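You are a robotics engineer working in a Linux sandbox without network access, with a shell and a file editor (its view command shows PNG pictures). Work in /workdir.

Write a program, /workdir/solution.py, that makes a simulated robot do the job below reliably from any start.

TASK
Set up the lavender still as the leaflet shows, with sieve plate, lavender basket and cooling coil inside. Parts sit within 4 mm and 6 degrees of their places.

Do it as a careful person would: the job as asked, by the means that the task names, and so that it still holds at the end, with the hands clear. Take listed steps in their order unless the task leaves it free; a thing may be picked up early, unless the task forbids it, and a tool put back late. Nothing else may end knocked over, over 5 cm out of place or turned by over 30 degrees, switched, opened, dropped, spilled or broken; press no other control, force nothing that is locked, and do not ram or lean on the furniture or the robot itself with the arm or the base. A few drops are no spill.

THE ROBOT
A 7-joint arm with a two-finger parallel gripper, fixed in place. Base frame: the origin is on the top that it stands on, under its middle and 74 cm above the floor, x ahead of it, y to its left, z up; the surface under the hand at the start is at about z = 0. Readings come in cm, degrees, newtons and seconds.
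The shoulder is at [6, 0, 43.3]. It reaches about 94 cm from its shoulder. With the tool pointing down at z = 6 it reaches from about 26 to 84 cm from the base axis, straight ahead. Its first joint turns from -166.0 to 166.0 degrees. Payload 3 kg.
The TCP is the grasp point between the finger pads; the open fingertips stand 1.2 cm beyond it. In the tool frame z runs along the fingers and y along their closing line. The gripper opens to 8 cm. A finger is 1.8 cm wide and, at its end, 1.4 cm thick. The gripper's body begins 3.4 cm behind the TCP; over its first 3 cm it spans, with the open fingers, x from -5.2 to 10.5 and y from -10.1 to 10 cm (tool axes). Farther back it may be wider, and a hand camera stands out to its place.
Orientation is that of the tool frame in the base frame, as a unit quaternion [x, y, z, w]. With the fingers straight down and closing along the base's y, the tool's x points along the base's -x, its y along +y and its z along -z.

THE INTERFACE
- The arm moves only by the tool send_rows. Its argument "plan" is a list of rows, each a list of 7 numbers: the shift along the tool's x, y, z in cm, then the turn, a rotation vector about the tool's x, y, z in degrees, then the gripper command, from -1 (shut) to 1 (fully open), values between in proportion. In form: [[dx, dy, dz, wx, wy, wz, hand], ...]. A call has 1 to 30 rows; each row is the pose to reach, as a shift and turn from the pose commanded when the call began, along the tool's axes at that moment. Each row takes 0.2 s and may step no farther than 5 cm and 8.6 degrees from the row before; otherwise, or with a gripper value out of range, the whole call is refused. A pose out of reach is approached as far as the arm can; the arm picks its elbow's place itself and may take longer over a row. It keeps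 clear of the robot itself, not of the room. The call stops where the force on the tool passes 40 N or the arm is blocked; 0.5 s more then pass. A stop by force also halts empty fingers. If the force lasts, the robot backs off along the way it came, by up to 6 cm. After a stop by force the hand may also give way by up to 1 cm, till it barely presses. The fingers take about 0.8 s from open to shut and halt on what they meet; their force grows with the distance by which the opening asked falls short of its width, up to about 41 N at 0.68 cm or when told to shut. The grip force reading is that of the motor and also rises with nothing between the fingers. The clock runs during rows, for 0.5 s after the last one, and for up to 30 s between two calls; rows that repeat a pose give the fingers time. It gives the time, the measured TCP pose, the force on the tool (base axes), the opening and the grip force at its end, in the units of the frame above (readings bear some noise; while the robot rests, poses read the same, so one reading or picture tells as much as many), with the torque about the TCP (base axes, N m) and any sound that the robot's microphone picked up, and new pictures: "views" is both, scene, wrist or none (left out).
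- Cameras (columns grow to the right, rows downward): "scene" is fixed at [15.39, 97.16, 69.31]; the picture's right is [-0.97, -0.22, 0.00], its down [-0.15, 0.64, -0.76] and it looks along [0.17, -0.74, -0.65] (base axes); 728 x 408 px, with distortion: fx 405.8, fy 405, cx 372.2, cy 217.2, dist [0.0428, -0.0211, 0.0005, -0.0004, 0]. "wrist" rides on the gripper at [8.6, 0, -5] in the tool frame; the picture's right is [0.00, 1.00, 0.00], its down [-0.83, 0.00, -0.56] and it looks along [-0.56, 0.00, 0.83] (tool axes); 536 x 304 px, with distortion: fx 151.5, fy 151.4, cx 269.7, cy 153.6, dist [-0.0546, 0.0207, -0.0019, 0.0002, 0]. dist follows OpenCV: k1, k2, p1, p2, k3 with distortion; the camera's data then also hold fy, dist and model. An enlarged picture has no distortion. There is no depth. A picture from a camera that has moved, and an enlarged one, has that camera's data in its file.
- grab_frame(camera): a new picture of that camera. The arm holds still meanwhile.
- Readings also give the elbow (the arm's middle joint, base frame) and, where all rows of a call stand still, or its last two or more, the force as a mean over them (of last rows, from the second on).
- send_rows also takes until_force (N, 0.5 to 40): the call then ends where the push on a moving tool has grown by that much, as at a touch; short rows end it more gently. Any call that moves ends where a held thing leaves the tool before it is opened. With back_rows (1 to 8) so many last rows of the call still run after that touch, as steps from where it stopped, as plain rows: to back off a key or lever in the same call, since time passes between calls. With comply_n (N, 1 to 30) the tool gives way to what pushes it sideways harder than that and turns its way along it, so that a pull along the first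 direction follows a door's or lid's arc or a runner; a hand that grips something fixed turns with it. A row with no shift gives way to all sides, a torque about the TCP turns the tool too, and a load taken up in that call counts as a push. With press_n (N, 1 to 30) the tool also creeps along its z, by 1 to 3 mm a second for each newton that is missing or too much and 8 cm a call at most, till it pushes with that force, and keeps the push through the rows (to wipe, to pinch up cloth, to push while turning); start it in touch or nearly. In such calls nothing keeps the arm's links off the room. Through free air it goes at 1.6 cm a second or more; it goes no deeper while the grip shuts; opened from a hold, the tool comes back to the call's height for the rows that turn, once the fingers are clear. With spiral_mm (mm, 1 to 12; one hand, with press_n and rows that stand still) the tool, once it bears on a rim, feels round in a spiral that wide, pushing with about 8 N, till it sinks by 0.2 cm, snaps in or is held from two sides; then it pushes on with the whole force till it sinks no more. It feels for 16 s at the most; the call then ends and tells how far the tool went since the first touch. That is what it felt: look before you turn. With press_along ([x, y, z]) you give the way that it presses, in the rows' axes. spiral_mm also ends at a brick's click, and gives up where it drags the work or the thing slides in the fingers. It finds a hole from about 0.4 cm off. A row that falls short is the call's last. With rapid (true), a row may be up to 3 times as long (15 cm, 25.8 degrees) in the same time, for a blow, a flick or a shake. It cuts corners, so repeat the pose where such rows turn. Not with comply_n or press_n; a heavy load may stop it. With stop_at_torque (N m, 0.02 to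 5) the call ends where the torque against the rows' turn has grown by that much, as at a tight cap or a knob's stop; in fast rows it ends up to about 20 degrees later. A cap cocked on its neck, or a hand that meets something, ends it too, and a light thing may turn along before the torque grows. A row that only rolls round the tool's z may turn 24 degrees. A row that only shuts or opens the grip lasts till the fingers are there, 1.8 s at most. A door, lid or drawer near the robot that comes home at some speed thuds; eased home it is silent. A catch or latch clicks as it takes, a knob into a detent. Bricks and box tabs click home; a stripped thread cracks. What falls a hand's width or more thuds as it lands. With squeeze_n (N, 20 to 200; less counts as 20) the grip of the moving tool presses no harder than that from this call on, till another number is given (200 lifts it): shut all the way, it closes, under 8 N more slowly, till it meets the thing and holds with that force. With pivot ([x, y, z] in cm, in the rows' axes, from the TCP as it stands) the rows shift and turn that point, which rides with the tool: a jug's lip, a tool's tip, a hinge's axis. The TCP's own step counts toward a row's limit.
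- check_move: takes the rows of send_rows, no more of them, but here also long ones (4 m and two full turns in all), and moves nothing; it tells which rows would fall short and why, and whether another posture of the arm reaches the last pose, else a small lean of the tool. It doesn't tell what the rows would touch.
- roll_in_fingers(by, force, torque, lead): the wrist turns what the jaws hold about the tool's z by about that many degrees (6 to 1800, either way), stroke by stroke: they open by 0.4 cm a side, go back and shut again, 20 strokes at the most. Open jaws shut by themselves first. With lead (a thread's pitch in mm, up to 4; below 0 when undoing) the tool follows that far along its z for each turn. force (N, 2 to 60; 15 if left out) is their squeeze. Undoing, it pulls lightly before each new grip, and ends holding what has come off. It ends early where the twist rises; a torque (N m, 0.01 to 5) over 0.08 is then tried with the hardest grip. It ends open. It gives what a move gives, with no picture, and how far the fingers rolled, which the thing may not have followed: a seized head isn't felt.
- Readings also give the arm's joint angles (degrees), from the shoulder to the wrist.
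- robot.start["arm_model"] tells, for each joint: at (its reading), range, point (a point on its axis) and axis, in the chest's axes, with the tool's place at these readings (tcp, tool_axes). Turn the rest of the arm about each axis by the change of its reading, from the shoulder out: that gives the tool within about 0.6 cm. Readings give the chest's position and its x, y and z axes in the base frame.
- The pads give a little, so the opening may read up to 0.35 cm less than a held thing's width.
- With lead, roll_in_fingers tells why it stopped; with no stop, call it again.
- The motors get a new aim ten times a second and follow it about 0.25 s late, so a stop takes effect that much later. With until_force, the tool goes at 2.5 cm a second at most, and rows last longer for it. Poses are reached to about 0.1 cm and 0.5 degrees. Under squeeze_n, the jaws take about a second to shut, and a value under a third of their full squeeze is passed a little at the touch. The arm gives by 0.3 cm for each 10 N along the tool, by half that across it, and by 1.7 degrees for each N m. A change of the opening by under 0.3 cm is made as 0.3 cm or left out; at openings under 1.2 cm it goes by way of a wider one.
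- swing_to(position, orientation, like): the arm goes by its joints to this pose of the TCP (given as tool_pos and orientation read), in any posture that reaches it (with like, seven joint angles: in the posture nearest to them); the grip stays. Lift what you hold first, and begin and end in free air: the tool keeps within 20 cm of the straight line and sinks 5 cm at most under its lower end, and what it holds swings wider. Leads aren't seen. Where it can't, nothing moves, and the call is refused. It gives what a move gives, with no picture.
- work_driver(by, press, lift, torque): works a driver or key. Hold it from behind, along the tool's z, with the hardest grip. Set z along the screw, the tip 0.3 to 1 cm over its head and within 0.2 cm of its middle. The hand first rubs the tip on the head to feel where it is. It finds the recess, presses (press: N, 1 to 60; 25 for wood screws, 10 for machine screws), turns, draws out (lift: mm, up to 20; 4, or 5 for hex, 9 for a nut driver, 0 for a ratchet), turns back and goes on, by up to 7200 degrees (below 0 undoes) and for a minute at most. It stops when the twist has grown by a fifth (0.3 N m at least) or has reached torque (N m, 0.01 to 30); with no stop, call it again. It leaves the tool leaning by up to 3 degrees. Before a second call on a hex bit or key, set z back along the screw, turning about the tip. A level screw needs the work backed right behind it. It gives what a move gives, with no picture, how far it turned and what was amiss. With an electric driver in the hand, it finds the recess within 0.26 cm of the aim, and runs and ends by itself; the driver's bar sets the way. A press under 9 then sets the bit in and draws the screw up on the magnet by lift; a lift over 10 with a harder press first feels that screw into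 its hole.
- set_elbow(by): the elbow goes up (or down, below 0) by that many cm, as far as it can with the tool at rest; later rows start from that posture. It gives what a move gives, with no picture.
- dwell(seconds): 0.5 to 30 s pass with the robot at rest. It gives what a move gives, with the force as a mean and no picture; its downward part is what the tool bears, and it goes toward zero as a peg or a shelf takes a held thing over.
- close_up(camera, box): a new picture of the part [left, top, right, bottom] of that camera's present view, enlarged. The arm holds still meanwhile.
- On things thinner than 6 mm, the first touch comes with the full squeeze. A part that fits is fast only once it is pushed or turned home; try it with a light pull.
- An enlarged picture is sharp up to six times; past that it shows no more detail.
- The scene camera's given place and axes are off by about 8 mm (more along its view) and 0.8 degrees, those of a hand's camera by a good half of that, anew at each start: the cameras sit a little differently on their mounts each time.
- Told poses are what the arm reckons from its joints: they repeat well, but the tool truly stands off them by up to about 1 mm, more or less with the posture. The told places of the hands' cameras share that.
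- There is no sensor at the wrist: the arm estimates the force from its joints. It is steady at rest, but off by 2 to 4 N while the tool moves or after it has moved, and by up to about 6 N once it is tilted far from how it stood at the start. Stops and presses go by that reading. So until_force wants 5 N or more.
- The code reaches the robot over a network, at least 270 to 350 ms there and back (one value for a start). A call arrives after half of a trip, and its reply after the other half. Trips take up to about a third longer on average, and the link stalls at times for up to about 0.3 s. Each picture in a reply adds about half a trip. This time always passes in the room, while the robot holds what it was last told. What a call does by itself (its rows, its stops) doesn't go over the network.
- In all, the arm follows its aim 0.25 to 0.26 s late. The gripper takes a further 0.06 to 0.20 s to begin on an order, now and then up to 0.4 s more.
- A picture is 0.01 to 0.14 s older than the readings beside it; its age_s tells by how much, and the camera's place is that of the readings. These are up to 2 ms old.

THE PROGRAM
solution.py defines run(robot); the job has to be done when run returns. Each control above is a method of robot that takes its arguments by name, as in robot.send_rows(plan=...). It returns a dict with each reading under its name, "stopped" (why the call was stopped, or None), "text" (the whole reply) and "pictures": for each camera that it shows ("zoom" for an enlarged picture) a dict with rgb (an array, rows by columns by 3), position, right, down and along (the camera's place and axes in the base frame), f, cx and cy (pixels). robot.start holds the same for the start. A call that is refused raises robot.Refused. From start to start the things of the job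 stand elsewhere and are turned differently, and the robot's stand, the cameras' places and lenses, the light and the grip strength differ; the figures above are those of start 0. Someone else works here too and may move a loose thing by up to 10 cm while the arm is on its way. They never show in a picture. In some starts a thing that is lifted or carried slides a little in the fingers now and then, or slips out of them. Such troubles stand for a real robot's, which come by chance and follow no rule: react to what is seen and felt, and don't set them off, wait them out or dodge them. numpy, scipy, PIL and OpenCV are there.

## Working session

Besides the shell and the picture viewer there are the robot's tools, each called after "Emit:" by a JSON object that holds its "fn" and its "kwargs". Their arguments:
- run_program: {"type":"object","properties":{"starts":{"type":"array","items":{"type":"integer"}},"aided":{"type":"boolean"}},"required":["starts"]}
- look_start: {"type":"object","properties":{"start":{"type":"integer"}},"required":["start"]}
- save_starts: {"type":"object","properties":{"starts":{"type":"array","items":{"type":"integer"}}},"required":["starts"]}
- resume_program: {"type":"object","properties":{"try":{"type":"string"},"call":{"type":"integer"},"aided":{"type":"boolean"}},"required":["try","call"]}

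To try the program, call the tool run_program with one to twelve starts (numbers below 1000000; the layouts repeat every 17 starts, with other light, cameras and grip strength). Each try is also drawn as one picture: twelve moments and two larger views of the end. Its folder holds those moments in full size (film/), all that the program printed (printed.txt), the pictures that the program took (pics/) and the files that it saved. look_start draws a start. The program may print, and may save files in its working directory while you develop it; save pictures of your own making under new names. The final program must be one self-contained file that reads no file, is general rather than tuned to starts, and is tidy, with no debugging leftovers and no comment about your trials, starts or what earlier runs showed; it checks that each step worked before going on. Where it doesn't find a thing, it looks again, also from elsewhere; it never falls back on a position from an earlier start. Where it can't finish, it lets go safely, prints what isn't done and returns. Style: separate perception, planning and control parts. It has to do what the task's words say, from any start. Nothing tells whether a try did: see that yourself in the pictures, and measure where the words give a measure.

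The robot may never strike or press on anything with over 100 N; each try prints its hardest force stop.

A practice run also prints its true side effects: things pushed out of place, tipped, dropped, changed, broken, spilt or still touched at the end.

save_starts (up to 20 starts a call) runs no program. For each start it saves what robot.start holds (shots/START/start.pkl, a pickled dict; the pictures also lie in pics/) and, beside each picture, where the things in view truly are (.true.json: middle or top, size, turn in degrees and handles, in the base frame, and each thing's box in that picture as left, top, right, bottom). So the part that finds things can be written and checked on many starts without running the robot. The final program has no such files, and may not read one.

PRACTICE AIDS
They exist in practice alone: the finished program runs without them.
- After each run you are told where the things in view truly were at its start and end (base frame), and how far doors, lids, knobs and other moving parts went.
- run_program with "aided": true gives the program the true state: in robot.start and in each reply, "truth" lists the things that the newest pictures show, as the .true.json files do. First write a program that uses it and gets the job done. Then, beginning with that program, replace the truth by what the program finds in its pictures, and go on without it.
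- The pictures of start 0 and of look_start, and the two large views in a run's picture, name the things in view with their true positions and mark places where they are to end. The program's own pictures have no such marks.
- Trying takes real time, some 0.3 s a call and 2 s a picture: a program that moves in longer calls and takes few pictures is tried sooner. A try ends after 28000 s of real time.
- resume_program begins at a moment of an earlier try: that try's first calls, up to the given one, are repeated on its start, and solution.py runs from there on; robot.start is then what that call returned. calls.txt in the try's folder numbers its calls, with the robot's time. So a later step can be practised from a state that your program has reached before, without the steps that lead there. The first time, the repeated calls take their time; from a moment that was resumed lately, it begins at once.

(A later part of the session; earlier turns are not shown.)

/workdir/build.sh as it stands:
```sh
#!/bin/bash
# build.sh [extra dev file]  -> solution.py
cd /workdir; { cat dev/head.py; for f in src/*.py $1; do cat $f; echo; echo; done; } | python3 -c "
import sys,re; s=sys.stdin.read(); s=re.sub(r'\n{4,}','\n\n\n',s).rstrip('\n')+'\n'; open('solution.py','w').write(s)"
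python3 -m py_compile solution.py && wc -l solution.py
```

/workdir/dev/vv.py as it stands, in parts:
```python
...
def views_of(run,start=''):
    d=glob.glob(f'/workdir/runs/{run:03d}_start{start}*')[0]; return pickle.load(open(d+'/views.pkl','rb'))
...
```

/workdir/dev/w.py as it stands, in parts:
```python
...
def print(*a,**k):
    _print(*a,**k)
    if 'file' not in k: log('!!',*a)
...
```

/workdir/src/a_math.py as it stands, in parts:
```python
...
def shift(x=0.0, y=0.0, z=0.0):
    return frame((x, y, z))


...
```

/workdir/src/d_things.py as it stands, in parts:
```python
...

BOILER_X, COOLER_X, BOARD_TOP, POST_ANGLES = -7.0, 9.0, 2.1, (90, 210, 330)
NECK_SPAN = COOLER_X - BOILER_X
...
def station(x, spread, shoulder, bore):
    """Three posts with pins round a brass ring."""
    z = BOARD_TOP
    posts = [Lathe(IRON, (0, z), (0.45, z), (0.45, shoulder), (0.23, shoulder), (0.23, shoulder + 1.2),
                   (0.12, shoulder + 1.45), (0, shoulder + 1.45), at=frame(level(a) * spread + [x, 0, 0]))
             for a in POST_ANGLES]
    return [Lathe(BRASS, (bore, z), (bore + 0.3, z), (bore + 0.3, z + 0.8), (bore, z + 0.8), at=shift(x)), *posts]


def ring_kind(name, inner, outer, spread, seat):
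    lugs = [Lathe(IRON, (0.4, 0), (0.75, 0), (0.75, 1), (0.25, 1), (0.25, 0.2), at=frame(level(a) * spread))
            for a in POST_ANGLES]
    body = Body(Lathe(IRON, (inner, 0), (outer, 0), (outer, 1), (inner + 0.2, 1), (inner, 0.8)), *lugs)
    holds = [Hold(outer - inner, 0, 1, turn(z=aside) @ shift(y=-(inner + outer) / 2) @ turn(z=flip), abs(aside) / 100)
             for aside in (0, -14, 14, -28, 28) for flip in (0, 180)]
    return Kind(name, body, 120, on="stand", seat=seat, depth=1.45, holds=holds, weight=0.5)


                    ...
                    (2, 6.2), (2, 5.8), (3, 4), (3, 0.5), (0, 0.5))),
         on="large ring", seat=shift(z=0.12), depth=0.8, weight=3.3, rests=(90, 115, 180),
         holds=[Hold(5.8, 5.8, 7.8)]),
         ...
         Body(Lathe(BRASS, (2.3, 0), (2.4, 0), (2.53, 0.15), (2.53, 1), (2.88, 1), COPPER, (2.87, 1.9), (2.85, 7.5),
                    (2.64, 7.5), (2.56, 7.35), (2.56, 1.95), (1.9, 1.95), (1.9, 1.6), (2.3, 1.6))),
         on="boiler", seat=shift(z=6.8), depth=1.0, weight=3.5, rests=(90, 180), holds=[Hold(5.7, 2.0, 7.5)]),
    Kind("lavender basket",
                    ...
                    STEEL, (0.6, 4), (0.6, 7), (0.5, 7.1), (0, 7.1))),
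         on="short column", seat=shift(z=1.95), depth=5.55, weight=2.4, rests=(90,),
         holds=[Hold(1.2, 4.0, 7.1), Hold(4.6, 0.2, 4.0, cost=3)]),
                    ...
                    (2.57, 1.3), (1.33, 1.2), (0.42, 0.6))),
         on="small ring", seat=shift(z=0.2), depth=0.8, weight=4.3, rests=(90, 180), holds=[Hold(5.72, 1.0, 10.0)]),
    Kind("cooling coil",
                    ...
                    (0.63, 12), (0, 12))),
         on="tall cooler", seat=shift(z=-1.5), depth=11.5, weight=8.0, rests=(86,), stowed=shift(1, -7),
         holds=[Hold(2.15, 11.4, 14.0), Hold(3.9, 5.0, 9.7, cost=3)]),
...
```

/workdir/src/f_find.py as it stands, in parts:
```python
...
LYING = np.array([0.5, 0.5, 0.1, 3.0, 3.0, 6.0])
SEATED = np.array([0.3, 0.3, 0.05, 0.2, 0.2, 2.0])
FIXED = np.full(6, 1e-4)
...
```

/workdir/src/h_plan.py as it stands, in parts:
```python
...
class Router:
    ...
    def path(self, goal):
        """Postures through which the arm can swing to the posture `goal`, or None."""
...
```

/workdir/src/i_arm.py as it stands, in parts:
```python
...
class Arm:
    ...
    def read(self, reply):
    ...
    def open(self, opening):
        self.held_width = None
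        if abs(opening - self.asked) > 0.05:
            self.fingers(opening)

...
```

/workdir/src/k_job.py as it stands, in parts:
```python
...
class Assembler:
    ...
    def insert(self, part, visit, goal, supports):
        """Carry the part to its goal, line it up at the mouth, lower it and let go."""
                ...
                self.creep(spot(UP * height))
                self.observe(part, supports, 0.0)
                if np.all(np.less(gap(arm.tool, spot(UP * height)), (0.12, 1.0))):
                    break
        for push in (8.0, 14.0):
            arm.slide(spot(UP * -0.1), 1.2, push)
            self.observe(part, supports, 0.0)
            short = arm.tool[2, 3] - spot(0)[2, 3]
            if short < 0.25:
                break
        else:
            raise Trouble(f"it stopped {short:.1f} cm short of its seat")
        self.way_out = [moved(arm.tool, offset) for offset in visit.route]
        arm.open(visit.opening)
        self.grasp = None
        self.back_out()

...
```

```bash
cd /workdir && cat dev/w.py dev/vv.py dev/shapefit.py dev/common.py dev/sum.sh dev/p1.py dev/worlds.py; ls runs; df -h . | tail -1
```

```text
# ---------------- development wrapper: logs only ----------------
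import pickle, time, traceback, os
np.set_printoptions(precision=2,suppress=True,linewidth=200)
LOGF=open('log.txt','w'); VIEWS=[]; T0=time.time()
def log(*a): print('%4d %4.0fs'%(PX.n,time.time()-T0),*a,file=LOGF,flush=True)
class Proxy:
    def __init__(s,r,start): s.r=r; s.start=start; s.Refused=r.Refused; s.n=0; s.truth={}; s.last=[]
    def __getattr__(s,name):
        f=getattr(s.r,name)
        def call(**k):
            s.n+=1
            try: rep=f(**k)
            except s.r.Refused as e: log('REFUSED',name,str(e)[:150]); raise
            if rep.get('truth'):
                s.last=rep['truth']
                for t in rep['truth']: s.truth[t['name']]=t
            if rep.get('stopped'): log('  stop',name,str(rep['stopped']).replace('the force on the tool changed by as much as was asked','touch')[:60 if 'as was asked' not in str(rep['stopped']) else 26],rep.get('force'),rep.get('tool_pos'))
            for line in rep['text'].split('\n'):
                if line.startswith(('sound','heard')) : log('  ',line[:100])
            if name=='check_move' and 'every row' not in rep['text']: log('  check',rep['text'][:200])
            return rep
        return call
def err(t):
    c=[u for u in PX.last if u['name'].endswith(t.name)]
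    if not c or t.pose is None: return '-'
    P=apply(t.pose,t.kind.body.corners); m=t.middle if abs(t.pose[2,2])<.99 or t.kind.period else (P.min(0)+P.max(0))/2
    u=min(c,key=lambda u:np.linalg.norm(m-u['centre']))
    return 'err%s tilt %.1f/%s'%((m-u['centre']).round(2),angle_between(t.pose[:3,2],UP),u['tilt'])+(' yaw%.1f'%wrap(heading(t.pose[:3,0])-u['yaw'],t.kind.period) if t.kind.period else '')
def hook(cls,name,after=None,before=None):
    f=getattr(cls,name)
    def g(self,*a,**k):
        if before: before(self,*a,**k)
        t=time.time(); r=f(self,*a,**k)
        if after: after(self,r,time.time()-t,*a,**k)
        return r
    setattr(cls,name,g)
def snap(sc): return [(t.name,None if t.pose is None else t.pose.copy(),t.seated) for t in [sc.stand,*sc.parts,*sc.others]]
def on_tile(e,v,dt,*a,**k):
    if VIEWS: VIEWS[-1].setdefault('after',snap(A.scene))
    VIEWS.append(dict(n=PX.n,png=cv2.imencode('.png',v.rgb)[1],told=v.told,f=v.f,centre=v.centre,tool=v.tool,opening=e.arm.opening,mount=e.optics.mount,gain=e.optics.gain,before=snap(A.scene),truth=PX.last,joints=e.arm.joints))
hook(Eyes,'tile',on_tile)
FITS=[]
hook(Search,'fitted',lambda s,r,dt,*a,**k: FITS.append(int(100*r.score)))
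def on_refit(sc,r,dt,views,t,*a):
    VIEWS[-1].setdefault('refit',[]).append((t.name,t.pose.copy(),r))
    if len(views)<4: log('    refit',t.name,'s%.2f'%r,err(t))
hook(Scene,'refit',on_refit)
hook(Scene,'sits',lambda sc,r,dt,v,t: (VIEWS[-1].update(after=snap(sc)),log('  sits' if r else '  NOT SITS',FITS[-3:],err(t),'rel',t.pose[:3,3]-sc.seat_of(t)[:3,3])))
hook(Scene,'follow',lambda sc,r,dt,v,t,*a: log('  FOLLOW',t.name,r,t.middle,err(t),'%.0fs'%dt))
def on_obs(a,r,dt,part,sup=(),*x):
    VIEWS[-1].update(after=snap(a.scene),held=part.name)
    d=inverse(a.intended.tool)@a.grasp.tool; e=''
    if sup:
        s=part.kind.spun(a.scene.seat_of(part),part.pose); e='toseat %s %.1f'%(part.pose[:3,3]-s[:3,3],gap(s,part.pose)[1])
    log('  held',FITS[:7],'shift',d[:3,3],vector_of(d[:3,:3]).round(1),err(part),e,'w%.2f'%a.arm.opening,'F',a.arm.force)
hook(Assembler,'observe',on_obs,lambda *a,**k: FITS.clear())
def tilt_of(T): return angle_between(T[:3,2],-UP)
def on_plan(a,p,dt,part): log(' plan',part.name,'c%.1f(%.1f %.1f)'%(p.cost,p.pick.cost,p.place.cost),'grasp',p.grasp.tool[:3,3],'w',p.grasp.width,'tilts %.0f %.0f'%(tilt_of(p.pick.pose@p.grasp.tool),tilt_of(p.place.pose@p.grasp.tool)),'open',p.pick.opening,p.place.opening,'depth',p.pick.depth,p.place.depth,'%.0fs'%dt)
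hook(Assembler,'plan',on_plan)
hook(Assembler,'insert',None,lambda a,part,v,g,s: log(' insert' if s else ' PARK',part.name,'c%.1f'%v.cost,v.pose[:3,3],'tilt %.0f'%tilt_of(v.pose@a.grasp.tool),v.joints.round()))
hook(Scout,'travel',lambda s,r,dt,j,*a: np.abs(s.arm.joints-j).max()>6 and log('  posture off',s.arm.joints-j))
hook(Scout,'find',None,lambda s,p: log(' FIND',p.name))
def on_survey(s,r,dt):
    sc=s.scene; m=sc.optics.mount; PX.last=list(PX.truth.values())
    log('survey mount',m[:3,3],vector_of(m[:3,:3]),'missing',[t.name for t in sc.missing()])
    for t in sc.things(): log('    ',t.name,t.middle,err(t))
hook(Scout,'survey',on_survey)
def before_install(a,part):
    pickle.dump(dict(start=PX.start,things=snap(a.scene),gain=a.scene.optics.gain,mount=a.scene.optics.mount,asked=a.arm.asked),open('state_%s.pkl'%part.name.replace(' ','_'),'wb'))
    log('=====',part.name)
hook(Assembler,'install',None,before_install)
_print=print
def print(*a,**k):
    _print(*a,**k)
    if 'file' not in k: log('!!',*a)
KINDS={k.name:k for k in (PARTS_BOARD,LEAFLET,PLANT,PHIAL,WALL)}
RESUME=None; UNTIL=None
try: exec(open('/workdir/dev/cfg.py').read())
except OSError: pass
_run=run; _init=Assembler.__init__
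def init(self,robot):
    global A
    A=self; _init(self,robot)
    if RESUME:
        sc=self.scene; sc.optics.gain,sc.optics.mount=S['gain'],S['mount']
        for n,p,seated in S['things']:
            if n in sc.named: sc.named[n].pose,sc.named[n].seated=p,seated
            else: sc.others.append(Thing(KINDS[n],p))
        self.arm.read(robot.dwell(seconds=0.5)); self.arm.asked=S['asked']; self.scout.survey=lambda: None
    f=self.install
    def inst(part):
        if part.name==UNTIL: raise KeyboardInterrupt
        if not part.seated: f(part)
    self.install=inst
Assembler.__init__=init
def run(robot):
    global PX,S
    if RESUME: S=pickle.load(open(RESUME,'rb'))
    PX=Proxy(robot,S['start'] if RESUME else {k:v for k,v in robot.start.items()})
    try: _run(PX)
    except KeyboardInterrupt: pass
    except Exception: print(traceback.format_exc()[-900:])
    finally:
        if VIEWS: VIEWS[-1].setdefault('after',snap(A.scene))
        pickle.dump(VIEWS,open('views.pkl','wb'))
from worlds import *
KINDS['wall']=WALL
def views_of(run,start=''):
    d=glob.glob(f'/workdir/runs/{run:03d}_start{start}*')[0]; return pickle.load(open(d+'/views.pkl','rb'))
def view_of(e,o=None):
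    if o is None: o=Optics(); o.mount,o.gain=e['mount'],e['gain']
    T=e['told']; pic=dict(rgb=cv2.imdecode(e['png'],1),right=T[:3,0],down=T[:3,1],along=T[:3,2],position=T[:3,3],f=e['f'],cx=e['centre'][0],cy=e['centre'][1])
    return View(pic,o,e['tool'],e['opening'])
def scene_of(snap,o=None):
    sc=Scene(o or Optics())
    for n,p,*seated in snap:
        if n in sc.named: sc.named[n].pose=p; sc.named[n].seated=bool(seated and seated[0])
        else: sc.others.append(Thing(KINDS[n],p))
    return sc
def draw(e,names,key='after',s=2):
    v=view_of(e); sc=scene_of(e[key]); outs=[]
    for t in sc.things():
        if any(n in t.name for n in names) and v.shows(t.middle,t.kind.body.reach):
            outs.append(Outline(v,v.camera,t.kind.body,t.pose,screens_before(v,t.middle,t.kind.body.reach,sc.search([v],t).screens)).match(2))
    return overlay(v,outs,s)
if __name__=='__main__':
    run,start=(sys.argv[1].split(':')+[''])[:2]; V={e['n']:e for e in views_of(int(run),start)}
    ns=[int(x) for x in sys.argv[3:]]; names=sys.argv[2].split(',')
    mont([draw(V[n],names) for n in ns],2 if len(ns)>1 else 1,'/workdir/v/a.png',1 if len(ns)<3 else 0.9,ns)
exec(open('/workdir/dev/common.py').read())
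def tags(body,P):
    D=np.array([np.abs(s.distance(apply(inverse(s.at),P))) for s in body.shapes]); k=D.argmin(0); out=[]
    for i,s in enumerate(body.shapes):
        m=np.flatnonzero(k==i); p=apply(inverse(s.at),P[m])
        if isinstance(s,Box): out.append((m,p/s.half))
        else:
            r=np.hypot(p[:,0],p[:,1])[:,None]-s.start[:,0]; z=p[:,2:]-s.start[:,1]; dr,dz=s.step.T
            sh=np.clip((r*dr+z*dz)/s.length**2,0,1); j=np.hypot(r-sh*dr,z-sh*dz).argmin(1)
            out.append((m,(j,sh[np.arange(len(j)),j],np.arctan2(p[:,1],p[:,0]))))
    return out
def untag(body,tg,n):
    P=np.zeros((n,3))
    for s,(m,t) in zip(body.shapes,tg):
        if not len(m): continue
        if isinstance(s,Box): p=t*s.half
        else:
            j,sh,a=t; rz=s.start[j]+sh[:,None]*s.step[j]; p=np.stack([rz[:,0]*np.cos(a),rz[:,0]*np.sin(a),rz[:,1]],1)
        P[m]=apply(s.at,p)
    return P
class Par(dict):
    """p(name, init, slack) -> current value"""
    def __init__(s): s.init={}; s.slack={}
    def __call__(s,n,v=0.,sl=.2):
        if n not in s: s[n]=np.array(v,float); s.init[n]=np.array(v,float); s.slack[n]=np.broadcast_to(sl,s[n].shape).astype(float)
        return s[n] if s[n].ndim else float(s[n])
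    def vec(s,d=None): return np.concatenate([np.ravel((s if d is None else d)[k]) for k in s])
    def put(s,x):
        i=0
        for k in s: n=s[k].size; s[k]=x[i:i+n].reshape(s[k].shape).copy(); i+=n
def shapefit(sight,p,spans=(8,6,4,3,2,2),spacing=4.):
    sight(p); x=p.vec(); x0=p.vec(p.init); sl=p.vec(p.slack)
    for span in spans:
        p.put(x); S=sight(p); O=[Outline(*s,spacing=spacing).match(span) for s in S]; TG=[tags(s[2],o.points) for s,o in zip(S,O)]
        def miss(x):
            p.put(x); r=[]
            for s,o,t in zip(sight(p),O,TG):
                P=untag(s[2],t,len(o.points)); r.append(np.sum((o.view.project(apply(inverse(s[1])@s[3],P))-o.targets)*o.normals,1))
            return np.concatenate(r)
        m=miss(x); J=np.stack([(miss(x+d)-m)/1e-3 for d in np.eye(len(x))*1e-3],1); tr=np.concatenate([o.weights for o in O])/4; c=np.zeros(len(x))
        for sc in np.geomspace(span,max(span/5,.5),6):
            w=tr/(1+((m+J@c)/sc)**2)**2; N=J.T@(J*w[:,None])+np.diag(sl**-2); c=-np.linalg.solve(N,J.T@(w*m)+(x-x0)/sl**2)
        x=x+c
    p.put(np.sqrt(np.diag(np.linalg.inv(N)))); p.sd=dict(p); p.put(x)
    return [Outline(*s,spacing=spacing).match(2) for s in sight(p)]
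def show(p,pre=''):
    with np.printoptions(precision=3):
        for k in p:
            if k.startswith(pre): print(k,np.round(p[k],3),'sd %.3f'%np.max(p.sd[k]))
import os,sys,pickle,time,json; sys.path.insert(0,'/workdir/dev')
exec(open('/workdir/dev/head.py').read())
for _f in sorted(f[:-3] for f in os.listdir('/workdir/src')): exec(open(f'/workdir/src/{_f}.py').read())
from lg import load,bgr,mont
np.set_printoptions(precision=2,suppress=True,linewidth=170)
def overlay(view,outs,s=2,crop=True):
    im=cv2.resize(view.rgb[:,:,::-1],None,fx=s,fy=s,interpolation=cv2.INTER_CUBIC)
    for o in outs:
        for p,k in zip(o.pixels,o.support()):
            x,y=((p+.5)*s-.5).round().astype(int); im[max(y-(s>1),0):y+1,max(x-(s>1),0):x+1]=(0,255,0) if k>.3 else (255,0,255)
    return im
class Opt:
    def __init__(s): s.mount=np.eye(4); s.gain=np.ones(3)
def mkview(e,o=None): return View(e['pic'],o or Opt(),frame(e['p'],e['R']),e['w'])
def truthof(L):
    T={}
    for e in L:
        for t in e['truth'] or []: T.setdefault(t['name'],t)
    return T
#!/bin/bash
# sum.sh RUN [START] : the notable lines of a run's log
for d in /workdir/runs/$(printf %03d $1)_start$2*; do echo "## $(basename $d)"; grep -E '!!|FOLLOW|NOT SITS|FIND|PARK|REFUSED|check|posture off|sound|heard|survey' $d/log.txt | cut -c1-170; tail -1 $d/log.txt | cut -c1-12; done
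from vv import *
START=pickle.load(open('/workdir/shots/0/start.pkl','rb'))
def world(s):
    sc=scene_of(pickle.load(open(f'/workdir/dev/w{s}.pkl','rb'))['things'])
    if s==1: sc.named['funnel'].pose=shift(18,-78.8)
    return sc
def tilt_of(T): return angle_between(T[:3,2],-UP)
if __name__=='__main__':
  K=Kinematics(START)
  for s in map(int,sys.argv[1:]):
    sc=world(s); q=np.array(START['joint angles'],float); out=[]; T0=time.time()
    for part in sc.parts:
      for attempt in range(3):
        t0=time.time(); k=part.kind; g=sc.seat_of(part); depth=sc.depth_of(part); P=Planner(K,sc.things(part),q); tag=''
        plan=P.transfer(k,part.pose,depth,[(g,k.depth)])
        if plan is None: tag='PARK '; plan=P.transfer(k,part.pose,depth,[(h,HOLE_DEPTH) for h in sc.holes_for(k)]+P.parking(k,part.middle))
        t1=time.time()
        if plan is None: out.append(k.name+' NOPLAN'); part.pose=g; break
        a=Router(Space(K,sc.things()),q,8,None).path(plan.pick.joints)
        b=Router(Space(K,sc.things(part)),plan.pick.joints,plan.grasp.width,load_of(k,plan.grasp)).path(plan.place.joints)
        q=plan.place.joints; part.pose=plan.place.pose
        if tag or not a or not b or plan.cost>6 or time.time()-t0>8: out.append('%s%s c%.0f(%.0f %.0f) t%.0f,%.0f p%s%s %.0f+%.0fs'%(tag,k.name.split()[-1][:6],plan.cost,plan.pick.cost,plan.place.cost,tilt_of(plan.pick.pose@plan.grasp.tool),tilt_of(plan.place.pose@plan.grasp.tool),len(a) if a else 'NONE',len(b) if b else 'NONE',t1-t0,time.time()-t1))
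        if not tag: break
    print(s,'%.0fs'%(time.time()-T0),' | '.join(out),flush=True)
from common import *
import glob
def rundir(s): return glob.glob(f'/workdir/runs/01[12]_start{s}')[0]
def survey(s):
    L=pickle.load(open(rundir(s)+'/log.pkl','rb'))
    for e in L: e['pic']['rgb']=cv2.imdecode(e['pic']['png'],1)
    return L
def truths(s):
    T=[]
    def add(t):
        if not any(u['name']==t['name'] and np.linalg.norm(np.subtract(u['centre'],t['centre']))<2 for u in T): T.append(t)
    for e in pickle.load(open(rundir(s)+'/log.pkl','rb')):
        for t in e['truth'] or []: add(t)
    for d in glob.glob('/workdir/shots/*'):
        if int(os.path.basename(d))%17==s:
            for f in glob.glob(d+'/pics/*.true.json')+glob.glob(d+'/*.true.json'):
                j=json.load(open(f)); j=j if isinstance(j,list) else j.get('things',j)
                for t in j:
                    if t['name'] in ('lavender plant','oil phial','leaflet','parts board'): add(t)
    return T
if __name__=='__main__':
  for s in range(17):
    T=truths(s)
    print(s,[(t['name'][:9],t['centre'][:2],t['yaw']) for t in T if t['name'] in ('lavender plant','leaflet')],[(t['name'],t['centre'],t['yaw'],t['tilt'],t['size']) for t in T if t['tilt']>3])
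KINDS={k.name:k for k in (STAND,*PARTS,PARTS_BOARD,LEAFLET,PLANT,PHIAL)}
def pose_of(t):
    """model pose from a truth entry (upright things only)"""
    c=np.array(t['centre'],float); k=KINDS[t['name']]; z0=t['foot_top_z'][0]
    T=frame([c[0],c[1],0])@turn(z=t['yaw'])
    if t['tilt']>3: return None
    if 'ring' in k.name: return T@shift(y=-0.7,z=z0)
    if k.name=='swan neck': return T@shift(x=-8,z=z0)
    if k.name=='parts board': return T@shift(x=-8,y=3.5)
    if k.name in('leaflet','still stand','lavender plant'): return T
    return T@shift(z=z0)
KINDS['still stand']=STAND
002_start1
003_start6
004_start10
005_start10
006_start10
007_start2
007_start4
007_start8
009_start10
009_start2
010_start8
011_start0
011_start1
011_start2
011_start3
011_start4
011_start5
011_start6
011_start7
011_start8
012_start10
012_start11
012_start12
012_start13
012_start14
012_start15
012_start16
012_start9
013_start2
014_start0
015_start10
016_start10
017_start10
018_start4
018_start7
019_start4
019_start7
/dev/vda        252G  2.3G   79G   3% /
```

```bash
cd /workdir && cat > /tmp/a.py <<'E'
import sys; sys.path.insert(0,'/workdir/dev')
from vv import *
V=views_of(19,4)
T={}
for e in V:
    for t in e['truth']: T[t['name']]=t
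for t in T.values(): print(t)
print([ (e['n'],e.get('held')) for e in V][-70:])
E
OMP_NUM_THREADS=1 python3 /tmp/a.py; tail -42 runs/019_start4/log.txt | cut -c1-190
```

```text
{'name': 'still stand', 'centre': [41.0, -5.7, 6.7], 'size': [34.0, 17.0, 13.4], 'yaw': 169.0, 'tilt': 0, 'foot_top_z': [0.0, 13.4]}
{'name': 'spirit burner', 'centre': [47.9, -7.0, 4.5], 'size': [5.0, 5.0, 4.5], 'yaw': 87.0, 'tilt': 0, 'foot_top_z': [2.2, 6.7]}
{'name': 'large ring', 'centre': [47.7, -7.7, 8.5], 'size': [11.5, 11.8, 1.0], 'yaw': 169.0, 'tilt': 0, 'foot_top_z': [8.0, 9.0]}
{'name': 'boiler', 'centre': [47.9, -7.1, 12.0], 'size': [9.8, 10.0, 7.8], 'yaw': -116.0, 'tilt': 0, 'foot_top_z': [8.1, 15.9]}
{'name': 'sieve plate', 'centre': [48.0, -7.1, 15.5], 'size': [5.0, 5.0, 2.4], 'yaw': -43.0, 'tilt': 0, 'foot_top_z': [14.3, 16.7]}
{'name': 'short column', 'centre': [48.0, -7.1, 18.6], 'size': [5.8, 5.8, 7.5], 'yaw': -32.0, 'tilt': 0, 'foot_top_z': [14.8, 22.3]}
{'name': 'lavender basket', 'centre': [48.1, -7.2, 20.7], 'size': [4.7, 4.7, 7.1], 'yaw': 154.0, 'tilt': 0, 'foot_top_z': [17.1, 24.2]}
{'name': 'onion dome', 'centre': [48.0, -7.1, 24.8], 'size': [7.0, 7.2, 7.0], 'yaw': 93.0, 'tilt': 0, 'foot_top_z': [21.3, 28.3]}
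{'name': 'funnel', 'centre': [32.0, -3.9, 7.8], 'size': [4.0, 4.0, 3.6], 'yaw': 96.0, 'tilt': 1, 'foot_top_z': [6.0, 9.6]}
{'name': 'small ring', 'centre': [16.5, -26.8, 0.5], 'size': [9.5, 9.4, 1.0], 'yaw': -55.0, 'tilt': 0, 'foot_top_z': [0.0, 1.0]}
{'name': 'tall cooler', 'centre': [31.2, -50.1, 5.0], 'size': [5.7, 5.8, 10.0], 'yaw': 36.0, 'tilt': 0, 'foot_top_z': [0.0, 10.0]}
{'name': 'cooling coil', 'centre': [35.0, -25.0, 7.0], 'size': [5.1, 5.1, 14.0], 'yaw': -90.0, 'tilt': 0, 'foot_top_z': [0.0, 14.0]}
{'name': 'swan neck', 'centre': [42.0, -32.0, 5.7], 'size': [18.0, 2.0, 10.1], 'yaw': -90.0, 'tilt': 0, 'foot_top_z': [0.6, 10.7]}
{'name': 'thermometer', 'centre': [47.0, -30.2, 1.4], 'size': [3.4, 3.4, 2.8], 'yaw': -88.0, 'tilt': 0, 'foot_top_z': [0.0, 2.8]}
{'name': 'leaflet', 'centre': [61.3, 31.6, 13.3], 'size': [42.0, 19.3, 26.5], 'yaw': -90.0, 'tilt': 0, 'foot_top_z': [0.0, 26.5]}
{'name': 'oil phial', 'centre': [66.5, -2.0, 4.0], 'size': [3.4, 3.4, 8.0], 'yaw': -84.0, 'tilt': 0, 'foot_top_z': [0.0, 8.0]}
{'name': 'blue flask', 'centre': [32.0, -3.9, 4.8], 'size': [4.4, 4.4, 5.2], 'yaw': 149.0, 'tilt': 0, 'foot_top_z': [2.2, 7.4]}
{'name': 'lavender plant', 'centre': [63.7, -35.5, 15.9], 'size': [17.5, 18.3, 31.8], 'yaw': -90.0, 'tilt': 0, 'foot_top_z': [0.0, 31.8]}
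{'name': 'parts board', 'centre': [38.5, -32.0, 2.9], 'size': [21.0, 12.0, 5.8], 'yaw': -90.0, 'tilt': 0, 'foot_top_z': [0.0, 5.8]}
[(194, 'short column'), (198, None), (203, None), (204, None), (207, None), (215, 'lavender basket'), (219, 'lavender basket'), (226, 'lavender basket'), (229, 'lavender basket'), (232, 'lavender basket'), (235, 'lavender basket'), (237, 'lavender basket'), (241, None), (245, None), (246, None), (249, None), (257, 'onion dome'), (260, 'onion dome'), (267, 'onion dome'), (269, 'onion dome'), (273, None), (277, None), (278, None), (281, None), (289, 'blue flask'), (298, 'blue flask'), (305, 'blue flask'), (307, 'blue flask'), (311, None), (316, None), (317, None), (320, None), (328, 'funnel'), (337, 'funnel'), (344, 'funnel'), (346, 'funnel'), (348, 'funnel'), (351, 'funnel'), (353, 'funnel'), (360, 'funnel'), (362, 'funnel'), (364, 'funnel'), (367, 'funnel'), (369, 'funnel'), (376, 'funnel'), (378, 'funnel'), (380, 'funnel'), (383, 'funnel'), (385, 'funnel'), (392, 'funnel'), (394, 'funnel'), (396, 'funnel'), (399, 'funnel'), (401, 'funnel'), (408, 'funnel'), (411, 'funnel'), (414, 'funnel'), (416, 'funnel'), (418, 'funnel'), (421, 'funnel'), (423, 'funnel'), (430, 'funnel'), (432, 'funnel'), (434, 'funnel'), (437, 'funnel'), (439, 'funnel'), (446, 'funnel'), (449, 'funnel'), (451, 'funnel'), (453, 'funnel')]
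 411  561s     refit blue flask s0.21 err[ 0.06  0.03 -0.05] tilt 0.2/0
 411  561s   held [38, 50, 53, 20, 3] shift [-0.22 -0.04  0.35] [ 0. -0. -0.] err[ 0.08 -0.03  0.22] tilt 0.4/0 toseat [ 0.09 -0.07  2.06] 0.4 w3.82 F [-1.6 -0.1  0.1]
 414  564s     refit blue flask s0.20 err[-0.03  0.16 -0.06] tilt 0.2/0
 414  564s   held [40, 48, 49, 19, 4] shift [-0.19 -0.03  0.36] [ 0. -0. -0.] err[ 0.07 -0.05  0.32] tilt 0.4/0 toseat [ 0.12 -0.11  2.17] 0.5 w3.82 F [-0.9  1.1  0. ]
 415  570s   stop send_rows stopped in row 10: touch;  [0.4, -0.7, 2.3] [32.19, -4.09, 9.6]
 416  572s     refit blue flask s0.19 err[-0.04  0.17 -0.07] tilt 0.2/0
 416  572s   held [36, 43, 42, 18, 16] shift [-0.21 -0.03  0.34] [ 0. -0. -0.] err[ 0.11 -0.    0.26] tilt 0.5/0 toseat [ 0.05 -0.11  0.32] 0.3 w3.82 F [ 0.4 -0.7  2.3]
 417  577s   stop send_rows stopped in row 2: touch; t [-1.2, 0.4, 2.5] [32.18, -4.06, 9.6]
 418  579s     refit blue flask s0.21 err[-0.02  0.16 -0.07] tilt 0.2/0
 418  579s   held [43, 45, 44, 21, 3] shift [-0.21 -0.03  0.34] [ 0. -0. -0.] err[0.1  0.03 0.26] tilt 0.1/1 toseat [ 0.02 -0.04  0.33] 0.1 w3.82 F [-1.2  0.4  2.5]
 418  579s !! funnel: it stopped 0.3 cm short of its seat
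 421  589s   held [58, 61, 61] shift [-0.21 -0.03  0.34] [ 0. -0. -0.] err[ 0.13 -0.02  0.21] tilt 0.2/0  w3.82 F [-0.6 -0.7  0.8]
 421  589s  insert funnel c2.6 [31.99 -3.84  5.93] tilt 8 [  6.   9.   4. 158. 136. -10. -86.]
 422  591s   posture off [-2.57 -0.4   3.75  1.25 -5.37 -0.03  6.8 ]
 423  592s     refit blue flask s0.25 err[ 0.1  -0.01 -0.06] tilt 0.2/0
 423  592s   held [63, 64, 62, 25, 4] shift [-0.21 -0.03  0.34] [ 0. -0. -0.] err[ 0.12 -0.01  0.27] tilt 0.1/1 toseat [-0.27  0.39  7.73] 0.1 w3.82 F [ 0.  -0.8  1.1]
 430  600s     refit blue flask s0.18 err[ 0.02  0.09 -0.07] tilt 0.2/0
 430  600s   held [29, 52, 54, 17, 3] shift [-0.24 -0.05  0.41] [ 0. -0. -0.] err[0.11 0.04 0.27] tilt 0.4/1 toseat [ 0.07 -0.08  2.13] 0.3 w3.82 F [-2.  -0.4  1.9]
 431  606s   stop send_rows stopped in row 10: touch;  [-0.4, -0.6, 1.7] [32.21, -4.11, 9.55]
 432  607s     refit blue flask s0.19 err[-0.    0.11 -0.07] tilt 0.2/0
 432  607s   held [45, 41, 43, 18, 15] shift [-0.24 -0.05  0.41] [ 0. -0. -0.] err[0.12 0.02 0.28] tilt 0.2/1 toseat [ 0.01 -0.    0.35] 0.2 w3.82 F [-0.4 -0.6  1.7]
 433  613s   stop send_rows stopped in row 2: touch; t [-0.8, -1.7, 2.2] [32.2, -4.11, 9.55]
 434  614s     refit blue flask s0.20 err[-0.02  0.13 -0.08] tilt 0.2/0
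 434  614s   held [44, 42, 43, 19, 19] shift [-0.24 -0.05  0.41] [ 0. -0. -0.] err[0.11 0.02 0.28] tilt 0.2/1 toseat [ 0.01 -0.02  0.35] 0.2 w3.82 F [-0.8 -1.7  2.2]
 434  614s !! funnel: it stopped 0.4 cm short of its seat
 437  623s   held [62, 66, 65] shift [-0.24 -0.05  0.41] [ 0. -0. -0.] err[0.09 0.   0.27] tilt 0.4/1  w3.82 F [-1.8  0.7  0.3]
 437  623s  insert funnel c3.2 [31.98 -3.86  5.92] tilt 8 [  6.  10.   6. 161. 124.  -9. -72.]
 439  625s     refit blue flask s0.28 err[ 0.1   0.02 -0.07] tilt 0.2/0
 439  625s   held [58, 65, 63, 27, 3] shift [-0.24 -0.05  0.41] [ 0. -0. -0.] err[0.05 0.03 0.26] tilt 0.3/1 toseat [-0.15  0.09  7.42] 0.3 w3.82 F [-0.5  1.2  0.7]
 446  633s     refit blue flask s0.17 err[ 0.01  0.12 -0.08] tilt 0.2/0
 446  633s   held [28, 53, 54, 17, 3] shift [-0.26 -0.02  0.35] [ 0. -0. -0.] err[0.08 0.03 0.23] tilt 0.1/0 toseat [ 0.07 -0.09  2.  ] 0.2 w3.82 F [-1.   0.2  0.9]
 449  635s     refit blue flask s0.19 err[-0.01  0.15 -0.08] tilt 0.2/0
 449  635s   held [52, 53, 53, 18, 4] shift [-0.26 -0.02  0.35] [ 0. -0. -0.] err[0.09 0.05 0.28] tilt 0.1/0 toseat [0.   0.   2.16] 0.2 w3.82 F [-0.4  0.2  1.4]
 450  641s   stop send_rows stopped in row 10: touch;  [-1.0, 1.6, 3.0] [32.22, -4.03, 9.58]
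 451  643s     refit blue flask s0.22 err[ 0.01  0.07 -0.08] tilt 0.2/0
 451  643s   held [44, 49, 48, 21, 21] shift [-0.26 -0.02  0.35] [ 0. -0. -0.] err[0.   0.08 0.25] tilt 0.4/1 toseat [-0.03 -0.01  0.33] 0.2 w3.82 F [-1.   1.6  3. ]
 452  648s   stop send_rows stopped in row 2: touch; t [-1.3, 1.3, 4.6] [32.23, -4.05, 9.57]
 453  649s     refit blue flask s0.21 err[ 0.01  0.08 -0.09] tilt 0.2/0
 453  649s   held [42, 46, 46, 21, 3] shift [-0.26 -0.02  0.35] [ 0. -0. -0.] err[0.01 0.06 0.24] tilt 0.2/1 toseat [-0.01 -0.04  0.32] 0.0 w3.82 F [-1.3  1.3  4.6]
 453  649s !! funnel: it stopped 0.3 cm short of its seat
 453  649s !! Stopped: the funnel could not be seated
 453  649s !! Not done: ['funnel', 'small ring', 'tall cooler', 'cooling coil', 'swan neck', 'thermometer']
```

View /workdir/start0/pics/000_scene.png

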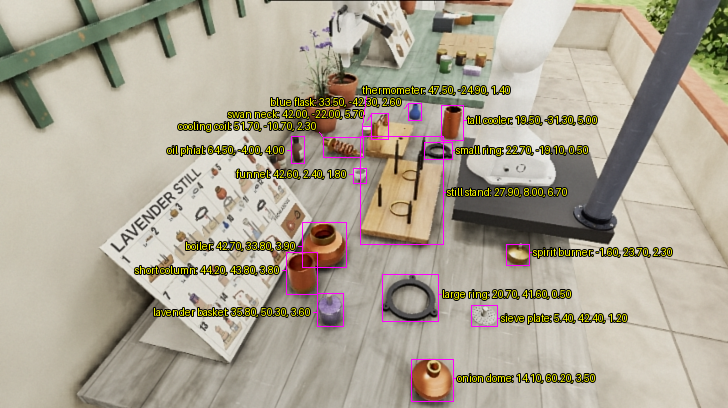

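```bash
cd /workdir && python3 - <<'E'
import re
p='src/d_things.py'; s=open(p).read()
s=s.replace("-7.0, 9.0, 2.1, (90","-7.0, 9.0, 2.2, (90")
s=s.replace("(0.23, shoulder + 1.2),\n                   (0.12, shoulder + 1.45), (0, shoulder + 1.45)","(0.23, shoulder + 1.2),\n                   (0.12, shoulder + 1.4), (0, shoulder + 1.4)")
s=s.replace("depth=1.45, holds=holds","depth=1.4, holds=holds")
s=s.replace('seat=shift(z=0.12), depth=0.8','seat=shift(z=0.1), depth=0.9')
s=s.replace('seat=shift(z=6.8), depth=1.0','seat=shift(z=6.75), depth=1.05')
s=s.replace("(2.56, 1.95), (1.9, 1.95), (1.9, 1.6), (2.3, 1.6)","(2.56, 2.3), (1.9, 2.3), (1.9, 2), (2.3, 2)")
s=s.replace("seat=shift(z=1.95), depth=5.55","seat=shift(z=2.3), depth=5.2")
s=s.replace('on="small ring", seat=shift(z=0.2), depth=0.8','on="small ring", seat=shift(z=0.1), depth=0.9')
s=s.replace('seat=shift(z=-1.5), depth=11.5','seat=shift(z=-1.6), depth=11.6')
open(p,'w').write(s)
p='src/f_find.py'; s=open(p).read()
s=s.replace("SEATED = np.array([0.3, 0.3, 0.05, 0.2, 0.2, 2.0])","SEATED = np.array([0.3, 0.3, 0.003, 0.05, 0.05, 2.0])")
open(p,'w').write(s)
p='src/k_job.py'; s=open(p).read()
s=s.replace("if short < 0.25:","if short < 0.45:")
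open(p,'w').write(s)
E
./build.sh dev/w.py
```

```text
2085 solution.py
```

Emit:
{"fn": "run_program", "kwargs": {"starts": [4,7], "aided": true}}

```text
start 4: the program ran to its end; ended at 918 s after 632 calls; force stops 0; side effects: still collar is still touched; picture: runs/020_start4/film.png
truly, at the start (base frame, cm): still stand middle [41.0, -5.7, 6.7], turned 169.0 degrees; spirit burner middle [16.1, 31.6, 2.3], turned -142.0 degrees; large ring middle [23.4, 18.0, 0.5], turned -87.0 degrees; boiler middle [41.6, 19.3, 3.9], turned -75.0 degrees; sieve plate middle [21.3, 53.4, 1.2], turned 36.0 degrees; short column middle [40.2, 36.1, 3.8], turned 30.0 degrees; lavender basket middle [26.3, 30.5, 3.6], turned -95.0 degrees; onion dome middle [37.6, 53.2, 3.5], turned 164.0 degrees; funnel middle [26.2, -40.6, 1.8], turned 127.0 degrees; small ring middle [16.5, -26.8, 0.5], turned -55.0 degrees; tall cooler middle [31.2, -50.1, 5.0], turned 36.0 degrees; cooling coil middle [35.0, -25.0, 7.0], turned -90.0 degrees; swan neck middle [42.0, -32.0, 5.7], turned -90.0 degrees; thermometer middle [47.0, -30.2, 1.4], turned -88.0 degrees; leaflet middle [61.3, 31.6, 13.3], turned -90.0 degrees; oil phial middle [66.5, -2.0, 4.0], turned -84.0 degrees
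truly, at the end (base frame, cm): still stand middle [41.0, -5.7, 6.7], turned 169.0 degrees; spirit burner middle [47.9, -7.1, 4.5], turned 148.0 degrees; large ring middle [47.3, -6.6, 8.5], turned 49.0 degrees; boiler middle [47.8, -7.0, 12.0], turned -115.0 degrees; short column middle [47.8, -7.1, 18.6], turned -31.0 degrees; blue flask middle [32.0, -4.0, 4.8], turned 167.0 degrees; funnel middle [32.0, -4.0, 7.8], turned 94.0 degrees; small ring middle [31.9, -4.6, 13.9], turned 162.0 degrees; tall cooler middle [31.2, -50.1, 5.0], turned 36.0 degrees; cooling coil middle [35.0, -25.0, 7.0], turned -90.0 degrees; swan neck middle [42.0, -32.0, 5.7], turned -90.0 degrees; parts board middle [38.5, -32.0, 2.9], turned -90.0 degrees; oil phial middle [64.5, -14.0, 4.0], turned -70.0 degrees; oil phial middle [66.5, -2.0, 4.0], turned -84.0 degrees; oil phial middle [67.5, -7.5, 4.0], turned -104.0 degrees
spirit burner: it has not stayed in its seat
large ring: the fingers did not get hold of it
funnel: it has not stayed in its seat
funnel: it has not stayed in its seat
small ring: it stopped 1.7 cm short of its seat
small ring: it stopped 1.8 cm short of its seat
small ring: it stopped 1.8 cm short of its seat
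small ring: it stopped 1.7 cm short of its seat
small ring: it stopped 1.8 cm short of its seat
small ring: it stopped 1.8 cm short of its seat
small ring: it stopped 1.7 cm short of its seat
Stopped: the small ring could not be seated
Not done: ['small ring', 'tall cooler', 'cooling coil', 'swan neck', 'thermometer']

start 7: the program ran to its end; ended at 604 s after 419 calls; force stops 0; side effects: none; picture: runs/020_start7/film.png
truly, at the start (base frame, cm): still stand middle [28.9, -14.6, 6.7], turned -134.0 degrees; spirit burner middle [64.3, 8.6, 2.3], turned -145.0 degrees; large ring middle [46.8, 4.4, 0.5], turned -138.0 degrees; boiler middle [58.1, -3.1, 3.9], turned -137.0 degrees; sieve plate middle [31.9, 18.9, 1.2], turned 172.0 degrees; short column middle [57.6, 14.3, 3.8], turned 116.0 degrees; lavender basket middle [26.6, 6.7, 3.6], turned 35.0 degrees; onion dome middle [45.5, 30.3, 3.5], turned 149.0 degrees; funnel middle [33.7, -39.5, 1.8], turned -178.0 degrees; small ring middle [7.1, -31.0, 0.5], turned -170.0 degrees; tall cooler middle [-8.8, -29.2, 5.0], turned -113.0 degrees; cooling coil middle [41.1, -37.0, 2.2], turned 129.0 degrees; swan neck middle [17.3, -50.5, 5.7], turned -121.0 degrees; thermometer middle [-16.1, -41.5, 1.4], turned -38.0 degrees; leaflet middle [72.2, -13.5, 13.3], turned -133.0 degrees; oil phial middle [52.7, -41.4, 4.0], turned -129.0 degrees
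truly, at the end (base frame, cm): still stand middle [28.9, -14.6, 6.7], turned -134.0 degrees; spirit burner middle [33.8, -9.6, 4.5], turned -130.0 degrees; large ring middle [33.9, -9.0, 8.5], turned -14.0 degrees; boiler middle [33.7, -9.7, 12.0], turned 88.0 degrees; short column middle [33.7, -9.7, 18.6], turned 83.0 degrees; onion dome middle [33.7, -9.8, 24.8], turned 81.0 degrees; blue flask middle [3.4, -17.5, 2.6], turned -145.0 degrees; funnel middle [33.7, -39.5, 1.8], turned -178.0 degrees; small ring middle [7.1, -31.0, 0.5], turned -170.0 degrees; tall cooler middle [-8.8, -29.2, 5.0], turned -113.0 degrees; cooling coil middle [41.1, -37.0, 2.2], turned 129.0 degrees; swan neck middle [17.3, -50.5, 5.7], turned -121.0 degrees; thermometer middle [-16.1, -41.5, 1.4], turned -38.0 degrees
sieve plate: the part has left the fingers
onion dome: it has not stayed in its seat
onion dome: there is no way to take it
onion dome: there is no way to take it
onion dome: there is no way to take it
onion dome: there is no way to take it
onion dome: there is no way to take it
onion dome: there is no way to take it
Stopped: the onion dome could not be seated
Not done: ['onion dome', 'blue flask', 'funnel', 'small ring', 'tall cooler', 'cooling coil', 'swan neck', 'thermometer']
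```

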